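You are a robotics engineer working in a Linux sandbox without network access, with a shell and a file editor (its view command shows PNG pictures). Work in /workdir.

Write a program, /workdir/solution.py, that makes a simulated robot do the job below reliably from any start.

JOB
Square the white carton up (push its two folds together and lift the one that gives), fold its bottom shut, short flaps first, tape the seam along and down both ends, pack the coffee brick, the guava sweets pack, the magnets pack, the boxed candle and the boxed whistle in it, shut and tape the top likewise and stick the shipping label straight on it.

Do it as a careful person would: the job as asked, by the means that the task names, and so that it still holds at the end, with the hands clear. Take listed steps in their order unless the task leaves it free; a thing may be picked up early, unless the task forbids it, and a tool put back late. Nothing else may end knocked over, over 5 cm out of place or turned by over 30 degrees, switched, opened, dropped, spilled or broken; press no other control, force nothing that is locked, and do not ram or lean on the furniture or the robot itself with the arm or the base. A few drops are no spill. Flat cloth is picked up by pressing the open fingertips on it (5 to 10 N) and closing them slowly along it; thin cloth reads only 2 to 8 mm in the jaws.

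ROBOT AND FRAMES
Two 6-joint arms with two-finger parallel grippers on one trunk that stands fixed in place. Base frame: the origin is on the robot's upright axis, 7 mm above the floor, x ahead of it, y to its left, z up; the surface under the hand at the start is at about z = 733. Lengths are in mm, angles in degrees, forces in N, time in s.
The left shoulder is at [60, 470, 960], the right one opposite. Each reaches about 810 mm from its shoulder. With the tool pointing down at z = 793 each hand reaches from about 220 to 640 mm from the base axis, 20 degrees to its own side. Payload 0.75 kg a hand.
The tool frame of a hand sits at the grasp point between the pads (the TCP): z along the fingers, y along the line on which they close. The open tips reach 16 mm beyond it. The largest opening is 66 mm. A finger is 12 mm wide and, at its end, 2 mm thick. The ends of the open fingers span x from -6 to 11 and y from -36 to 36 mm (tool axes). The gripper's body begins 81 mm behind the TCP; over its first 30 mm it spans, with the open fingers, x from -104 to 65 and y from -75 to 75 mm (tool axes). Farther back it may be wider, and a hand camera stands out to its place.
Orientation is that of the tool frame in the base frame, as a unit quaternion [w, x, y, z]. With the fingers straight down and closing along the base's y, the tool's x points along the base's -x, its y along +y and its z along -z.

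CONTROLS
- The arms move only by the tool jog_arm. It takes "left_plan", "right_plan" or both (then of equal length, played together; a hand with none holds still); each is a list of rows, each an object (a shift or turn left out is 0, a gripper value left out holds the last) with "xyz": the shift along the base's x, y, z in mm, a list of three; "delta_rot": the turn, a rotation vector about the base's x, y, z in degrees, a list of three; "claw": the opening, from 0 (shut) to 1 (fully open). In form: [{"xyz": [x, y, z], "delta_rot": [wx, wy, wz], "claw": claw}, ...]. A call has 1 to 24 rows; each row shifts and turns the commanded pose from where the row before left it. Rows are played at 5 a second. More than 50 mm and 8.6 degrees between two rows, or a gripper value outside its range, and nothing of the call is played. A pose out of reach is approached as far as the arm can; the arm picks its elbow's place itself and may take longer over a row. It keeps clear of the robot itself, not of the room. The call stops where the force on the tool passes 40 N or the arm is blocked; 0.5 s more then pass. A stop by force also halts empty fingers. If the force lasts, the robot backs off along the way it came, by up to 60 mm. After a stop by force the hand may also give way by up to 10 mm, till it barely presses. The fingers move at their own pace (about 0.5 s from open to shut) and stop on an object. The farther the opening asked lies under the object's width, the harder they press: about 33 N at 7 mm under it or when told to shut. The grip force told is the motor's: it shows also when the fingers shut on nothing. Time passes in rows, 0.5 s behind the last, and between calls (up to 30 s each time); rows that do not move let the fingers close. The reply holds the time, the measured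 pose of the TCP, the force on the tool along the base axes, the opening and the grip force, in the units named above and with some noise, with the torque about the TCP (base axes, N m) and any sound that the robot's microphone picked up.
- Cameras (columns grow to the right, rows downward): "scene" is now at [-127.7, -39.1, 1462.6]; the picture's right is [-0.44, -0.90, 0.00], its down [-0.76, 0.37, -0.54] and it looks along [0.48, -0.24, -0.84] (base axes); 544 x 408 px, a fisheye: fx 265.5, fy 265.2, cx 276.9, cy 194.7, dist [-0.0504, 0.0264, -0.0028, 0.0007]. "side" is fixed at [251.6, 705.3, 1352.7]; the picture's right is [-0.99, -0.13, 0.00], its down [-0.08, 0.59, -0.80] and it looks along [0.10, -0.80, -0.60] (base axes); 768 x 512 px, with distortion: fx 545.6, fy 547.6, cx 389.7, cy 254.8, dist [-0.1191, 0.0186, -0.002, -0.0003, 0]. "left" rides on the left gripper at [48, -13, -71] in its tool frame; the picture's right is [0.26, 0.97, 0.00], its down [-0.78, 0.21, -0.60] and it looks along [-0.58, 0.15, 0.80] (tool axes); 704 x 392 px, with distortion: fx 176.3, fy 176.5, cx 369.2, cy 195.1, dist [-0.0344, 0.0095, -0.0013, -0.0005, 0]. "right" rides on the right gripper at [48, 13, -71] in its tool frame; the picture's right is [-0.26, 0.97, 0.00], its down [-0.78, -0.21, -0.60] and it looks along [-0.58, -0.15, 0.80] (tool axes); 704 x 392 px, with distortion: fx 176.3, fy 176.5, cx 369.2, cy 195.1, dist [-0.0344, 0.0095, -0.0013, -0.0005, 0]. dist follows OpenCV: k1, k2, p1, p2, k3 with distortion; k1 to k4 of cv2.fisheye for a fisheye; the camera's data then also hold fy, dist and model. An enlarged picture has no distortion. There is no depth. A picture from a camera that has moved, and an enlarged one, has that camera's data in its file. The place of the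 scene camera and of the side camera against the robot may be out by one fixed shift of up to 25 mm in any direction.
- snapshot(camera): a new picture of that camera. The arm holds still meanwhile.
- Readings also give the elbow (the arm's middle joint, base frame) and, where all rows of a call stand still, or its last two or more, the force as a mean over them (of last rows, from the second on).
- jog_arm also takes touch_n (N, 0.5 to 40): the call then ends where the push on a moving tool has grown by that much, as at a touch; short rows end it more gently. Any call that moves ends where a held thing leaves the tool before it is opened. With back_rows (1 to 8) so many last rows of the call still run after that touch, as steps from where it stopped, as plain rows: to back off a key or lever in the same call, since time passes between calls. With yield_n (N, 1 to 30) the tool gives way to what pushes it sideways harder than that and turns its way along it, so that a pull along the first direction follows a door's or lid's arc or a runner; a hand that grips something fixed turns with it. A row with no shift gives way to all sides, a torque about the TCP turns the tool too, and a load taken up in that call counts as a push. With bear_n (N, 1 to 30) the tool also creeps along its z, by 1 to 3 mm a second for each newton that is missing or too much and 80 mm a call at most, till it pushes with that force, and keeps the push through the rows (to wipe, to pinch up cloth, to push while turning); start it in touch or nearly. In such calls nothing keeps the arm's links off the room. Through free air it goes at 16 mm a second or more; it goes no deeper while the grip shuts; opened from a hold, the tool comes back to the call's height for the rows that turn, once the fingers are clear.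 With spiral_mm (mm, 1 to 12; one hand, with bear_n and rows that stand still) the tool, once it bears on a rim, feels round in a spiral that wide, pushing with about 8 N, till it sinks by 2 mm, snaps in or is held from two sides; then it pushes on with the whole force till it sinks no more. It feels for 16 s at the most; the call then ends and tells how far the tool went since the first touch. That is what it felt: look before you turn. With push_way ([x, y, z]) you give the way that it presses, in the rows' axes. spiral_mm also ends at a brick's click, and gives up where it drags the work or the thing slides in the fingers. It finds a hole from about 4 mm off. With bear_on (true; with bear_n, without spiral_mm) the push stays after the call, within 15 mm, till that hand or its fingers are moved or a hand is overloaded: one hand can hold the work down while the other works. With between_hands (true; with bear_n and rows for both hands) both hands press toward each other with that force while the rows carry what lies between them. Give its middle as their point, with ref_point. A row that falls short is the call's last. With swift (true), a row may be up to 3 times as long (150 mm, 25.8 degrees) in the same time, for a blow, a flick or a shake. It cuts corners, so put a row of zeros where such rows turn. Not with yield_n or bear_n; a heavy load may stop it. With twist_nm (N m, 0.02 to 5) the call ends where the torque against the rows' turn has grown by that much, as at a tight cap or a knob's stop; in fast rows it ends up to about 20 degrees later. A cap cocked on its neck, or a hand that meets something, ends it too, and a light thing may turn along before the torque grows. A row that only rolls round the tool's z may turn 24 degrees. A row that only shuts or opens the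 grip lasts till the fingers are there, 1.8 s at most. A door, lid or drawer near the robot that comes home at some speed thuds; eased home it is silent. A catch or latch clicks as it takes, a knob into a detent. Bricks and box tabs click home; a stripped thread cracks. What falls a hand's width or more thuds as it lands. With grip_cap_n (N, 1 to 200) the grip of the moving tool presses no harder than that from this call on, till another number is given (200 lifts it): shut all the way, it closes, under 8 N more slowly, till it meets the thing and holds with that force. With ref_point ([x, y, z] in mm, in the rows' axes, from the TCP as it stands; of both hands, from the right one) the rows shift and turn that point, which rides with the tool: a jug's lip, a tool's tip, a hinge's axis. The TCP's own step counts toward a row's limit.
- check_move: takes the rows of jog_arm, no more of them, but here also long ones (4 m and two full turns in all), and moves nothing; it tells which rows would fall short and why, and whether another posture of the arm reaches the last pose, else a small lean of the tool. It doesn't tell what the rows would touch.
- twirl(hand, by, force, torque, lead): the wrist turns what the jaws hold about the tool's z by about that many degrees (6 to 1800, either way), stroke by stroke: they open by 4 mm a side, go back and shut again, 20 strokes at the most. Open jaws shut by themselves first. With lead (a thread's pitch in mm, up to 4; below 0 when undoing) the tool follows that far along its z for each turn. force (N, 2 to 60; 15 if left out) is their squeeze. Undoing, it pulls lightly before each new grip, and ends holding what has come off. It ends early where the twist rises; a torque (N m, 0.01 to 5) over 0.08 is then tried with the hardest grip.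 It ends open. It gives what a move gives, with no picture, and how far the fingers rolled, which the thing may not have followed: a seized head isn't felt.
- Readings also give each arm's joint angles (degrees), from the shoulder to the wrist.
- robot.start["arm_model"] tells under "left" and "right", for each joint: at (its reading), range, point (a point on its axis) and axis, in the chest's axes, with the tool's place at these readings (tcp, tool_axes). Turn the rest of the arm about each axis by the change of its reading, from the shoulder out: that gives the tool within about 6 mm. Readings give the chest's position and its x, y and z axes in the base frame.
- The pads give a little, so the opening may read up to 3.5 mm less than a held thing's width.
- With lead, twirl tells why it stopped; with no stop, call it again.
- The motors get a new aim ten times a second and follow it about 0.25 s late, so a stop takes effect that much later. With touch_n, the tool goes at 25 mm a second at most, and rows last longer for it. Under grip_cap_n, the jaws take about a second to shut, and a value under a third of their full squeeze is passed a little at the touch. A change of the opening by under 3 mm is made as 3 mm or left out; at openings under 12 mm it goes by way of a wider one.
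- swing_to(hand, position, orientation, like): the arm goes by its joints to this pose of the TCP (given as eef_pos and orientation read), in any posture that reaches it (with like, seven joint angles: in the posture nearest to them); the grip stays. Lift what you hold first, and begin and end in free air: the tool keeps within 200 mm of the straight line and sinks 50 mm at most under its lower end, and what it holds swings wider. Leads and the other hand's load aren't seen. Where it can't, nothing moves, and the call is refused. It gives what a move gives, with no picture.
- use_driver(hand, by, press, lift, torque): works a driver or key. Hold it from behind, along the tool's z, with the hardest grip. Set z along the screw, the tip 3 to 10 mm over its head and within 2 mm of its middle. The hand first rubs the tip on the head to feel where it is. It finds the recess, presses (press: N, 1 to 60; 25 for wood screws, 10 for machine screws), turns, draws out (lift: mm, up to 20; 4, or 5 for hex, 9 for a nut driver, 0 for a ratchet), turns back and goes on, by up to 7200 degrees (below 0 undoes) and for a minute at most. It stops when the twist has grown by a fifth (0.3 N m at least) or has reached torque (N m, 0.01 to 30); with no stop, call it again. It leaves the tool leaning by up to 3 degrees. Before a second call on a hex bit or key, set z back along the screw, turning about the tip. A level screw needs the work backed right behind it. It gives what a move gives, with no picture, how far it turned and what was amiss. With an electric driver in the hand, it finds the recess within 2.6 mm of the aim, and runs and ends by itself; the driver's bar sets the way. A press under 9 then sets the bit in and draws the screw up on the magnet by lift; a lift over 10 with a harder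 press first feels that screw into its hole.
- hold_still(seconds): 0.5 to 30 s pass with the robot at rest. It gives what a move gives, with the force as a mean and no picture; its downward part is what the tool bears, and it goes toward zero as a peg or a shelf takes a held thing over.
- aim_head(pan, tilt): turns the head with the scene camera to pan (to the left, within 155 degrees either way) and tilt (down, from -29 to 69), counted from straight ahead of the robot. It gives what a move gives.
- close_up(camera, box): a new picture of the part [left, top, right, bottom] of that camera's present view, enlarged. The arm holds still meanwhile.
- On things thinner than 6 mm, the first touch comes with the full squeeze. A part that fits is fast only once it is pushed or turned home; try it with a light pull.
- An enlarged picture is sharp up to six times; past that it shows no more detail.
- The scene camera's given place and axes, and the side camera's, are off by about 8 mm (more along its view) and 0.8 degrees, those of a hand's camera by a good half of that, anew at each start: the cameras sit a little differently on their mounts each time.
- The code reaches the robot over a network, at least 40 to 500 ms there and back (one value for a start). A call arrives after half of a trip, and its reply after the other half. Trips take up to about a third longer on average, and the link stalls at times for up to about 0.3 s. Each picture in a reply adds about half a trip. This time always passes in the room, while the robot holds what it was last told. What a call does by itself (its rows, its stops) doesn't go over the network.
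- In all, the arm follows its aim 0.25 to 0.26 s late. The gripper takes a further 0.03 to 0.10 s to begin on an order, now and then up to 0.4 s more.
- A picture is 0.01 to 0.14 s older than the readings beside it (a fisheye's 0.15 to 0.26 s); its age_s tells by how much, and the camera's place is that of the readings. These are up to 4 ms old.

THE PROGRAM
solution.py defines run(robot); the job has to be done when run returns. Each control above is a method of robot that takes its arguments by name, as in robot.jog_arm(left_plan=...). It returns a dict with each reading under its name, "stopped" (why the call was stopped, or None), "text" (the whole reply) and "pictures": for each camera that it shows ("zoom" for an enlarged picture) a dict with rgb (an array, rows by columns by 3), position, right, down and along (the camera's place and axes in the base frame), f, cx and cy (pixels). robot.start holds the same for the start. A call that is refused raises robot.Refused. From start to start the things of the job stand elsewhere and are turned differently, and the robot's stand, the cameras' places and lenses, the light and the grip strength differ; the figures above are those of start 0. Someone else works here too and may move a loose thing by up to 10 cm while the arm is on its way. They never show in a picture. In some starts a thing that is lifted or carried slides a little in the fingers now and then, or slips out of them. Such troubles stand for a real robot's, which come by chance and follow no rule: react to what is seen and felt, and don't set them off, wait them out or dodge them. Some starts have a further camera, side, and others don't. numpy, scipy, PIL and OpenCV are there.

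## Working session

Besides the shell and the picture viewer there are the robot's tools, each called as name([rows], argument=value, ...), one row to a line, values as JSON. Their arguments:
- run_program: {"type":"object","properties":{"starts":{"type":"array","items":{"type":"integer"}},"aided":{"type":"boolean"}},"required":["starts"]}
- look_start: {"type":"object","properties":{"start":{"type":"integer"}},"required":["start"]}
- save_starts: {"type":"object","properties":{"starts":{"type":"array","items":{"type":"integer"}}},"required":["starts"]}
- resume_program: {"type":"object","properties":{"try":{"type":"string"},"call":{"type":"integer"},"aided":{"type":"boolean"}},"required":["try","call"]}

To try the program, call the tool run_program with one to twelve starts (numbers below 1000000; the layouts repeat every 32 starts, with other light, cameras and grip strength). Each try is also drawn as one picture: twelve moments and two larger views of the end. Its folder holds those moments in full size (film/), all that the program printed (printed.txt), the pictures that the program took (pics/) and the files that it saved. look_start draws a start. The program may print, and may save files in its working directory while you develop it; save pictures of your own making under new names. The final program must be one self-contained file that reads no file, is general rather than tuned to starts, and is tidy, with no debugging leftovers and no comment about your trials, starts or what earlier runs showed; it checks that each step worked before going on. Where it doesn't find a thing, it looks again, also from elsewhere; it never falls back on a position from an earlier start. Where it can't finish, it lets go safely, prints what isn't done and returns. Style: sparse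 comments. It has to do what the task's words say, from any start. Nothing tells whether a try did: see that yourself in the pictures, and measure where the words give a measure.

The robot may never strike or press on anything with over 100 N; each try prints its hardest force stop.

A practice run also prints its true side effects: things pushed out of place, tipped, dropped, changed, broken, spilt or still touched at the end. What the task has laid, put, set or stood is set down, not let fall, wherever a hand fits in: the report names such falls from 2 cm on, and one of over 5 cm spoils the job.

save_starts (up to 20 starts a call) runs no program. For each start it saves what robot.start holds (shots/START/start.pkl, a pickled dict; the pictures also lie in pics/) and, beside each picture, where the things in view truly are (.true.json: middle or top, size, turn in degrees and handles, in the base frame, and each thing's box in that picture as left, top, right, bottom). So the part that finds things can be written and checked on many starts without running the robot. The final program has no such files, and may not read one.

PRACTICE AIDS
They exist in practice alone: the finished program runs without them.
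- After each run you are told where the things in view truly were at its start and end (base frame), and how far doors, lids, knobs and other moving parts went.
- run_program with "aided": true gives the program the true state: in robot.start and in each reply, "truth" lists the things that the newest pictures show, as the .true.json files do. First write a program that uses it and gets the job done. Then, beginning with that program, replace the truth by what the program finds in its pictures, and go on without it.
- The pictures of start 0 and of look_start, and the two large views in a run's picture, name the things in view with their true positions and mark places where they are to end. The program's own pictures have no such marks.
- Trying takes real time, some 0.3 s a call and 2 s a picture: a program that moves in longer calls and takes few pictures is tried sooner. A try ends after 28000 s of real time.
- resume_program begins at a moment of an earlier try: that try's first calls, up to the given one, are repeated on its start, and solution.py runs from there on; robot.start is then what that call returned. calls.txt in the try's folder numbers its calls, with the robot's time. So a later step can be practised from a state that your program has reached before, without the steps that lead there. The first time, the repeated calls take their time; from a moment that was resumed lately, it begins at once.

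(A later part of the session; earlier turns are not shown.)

View /workdir/view/m.png

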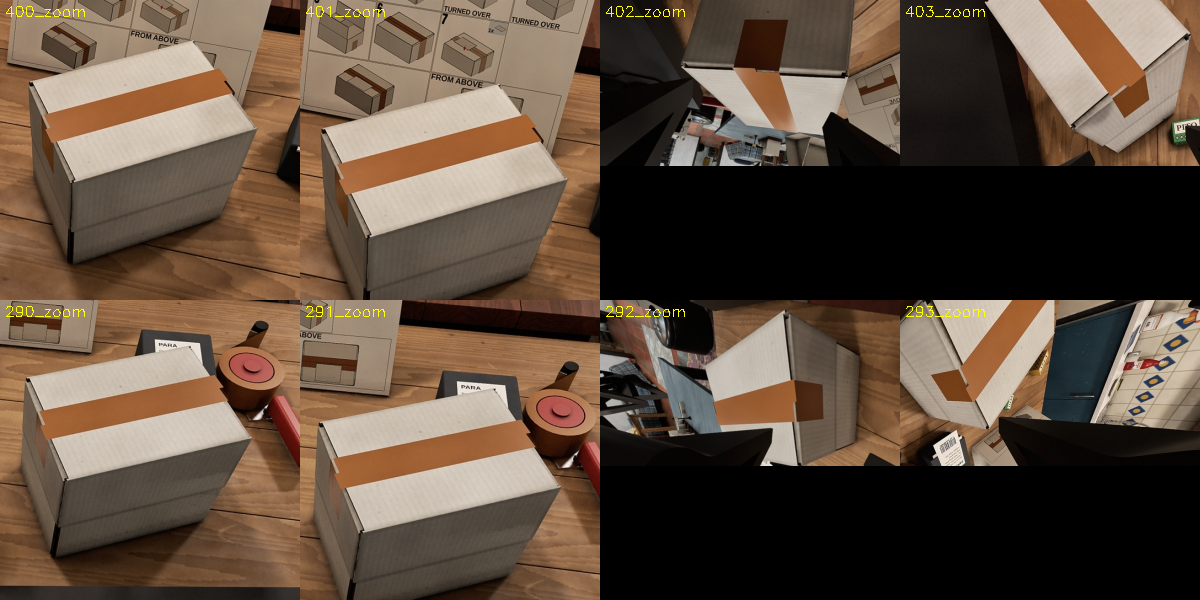

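```bash
cd /workdir && cmp solution.py final_v8.py && echo same && python -m py_compile solution.py && echo compiles && wc solution.py && grep -nE "open\(|pickle|np\.load|imread|imwrite|\.save\(|truth|/workdir" solution.py | head -20; grep -nE "^(import|from) " solution.py; ls -dt */ | head
```

```text
same
compiles
  2937  17730 136626 solution.py
2:import itertools
3:from contextlib import suppress
4:from functools import partial
6:import cv2
7:import numpy as np
8:from scipy.optimize import least_squares
9:from scipy.spatial.transform import Rotation
__pycache__/
runs/
src_backup_8/
tools/
src_backup_7/
src/
src_backup_6/
src_backup_5/
src_backup_4/
view/
```

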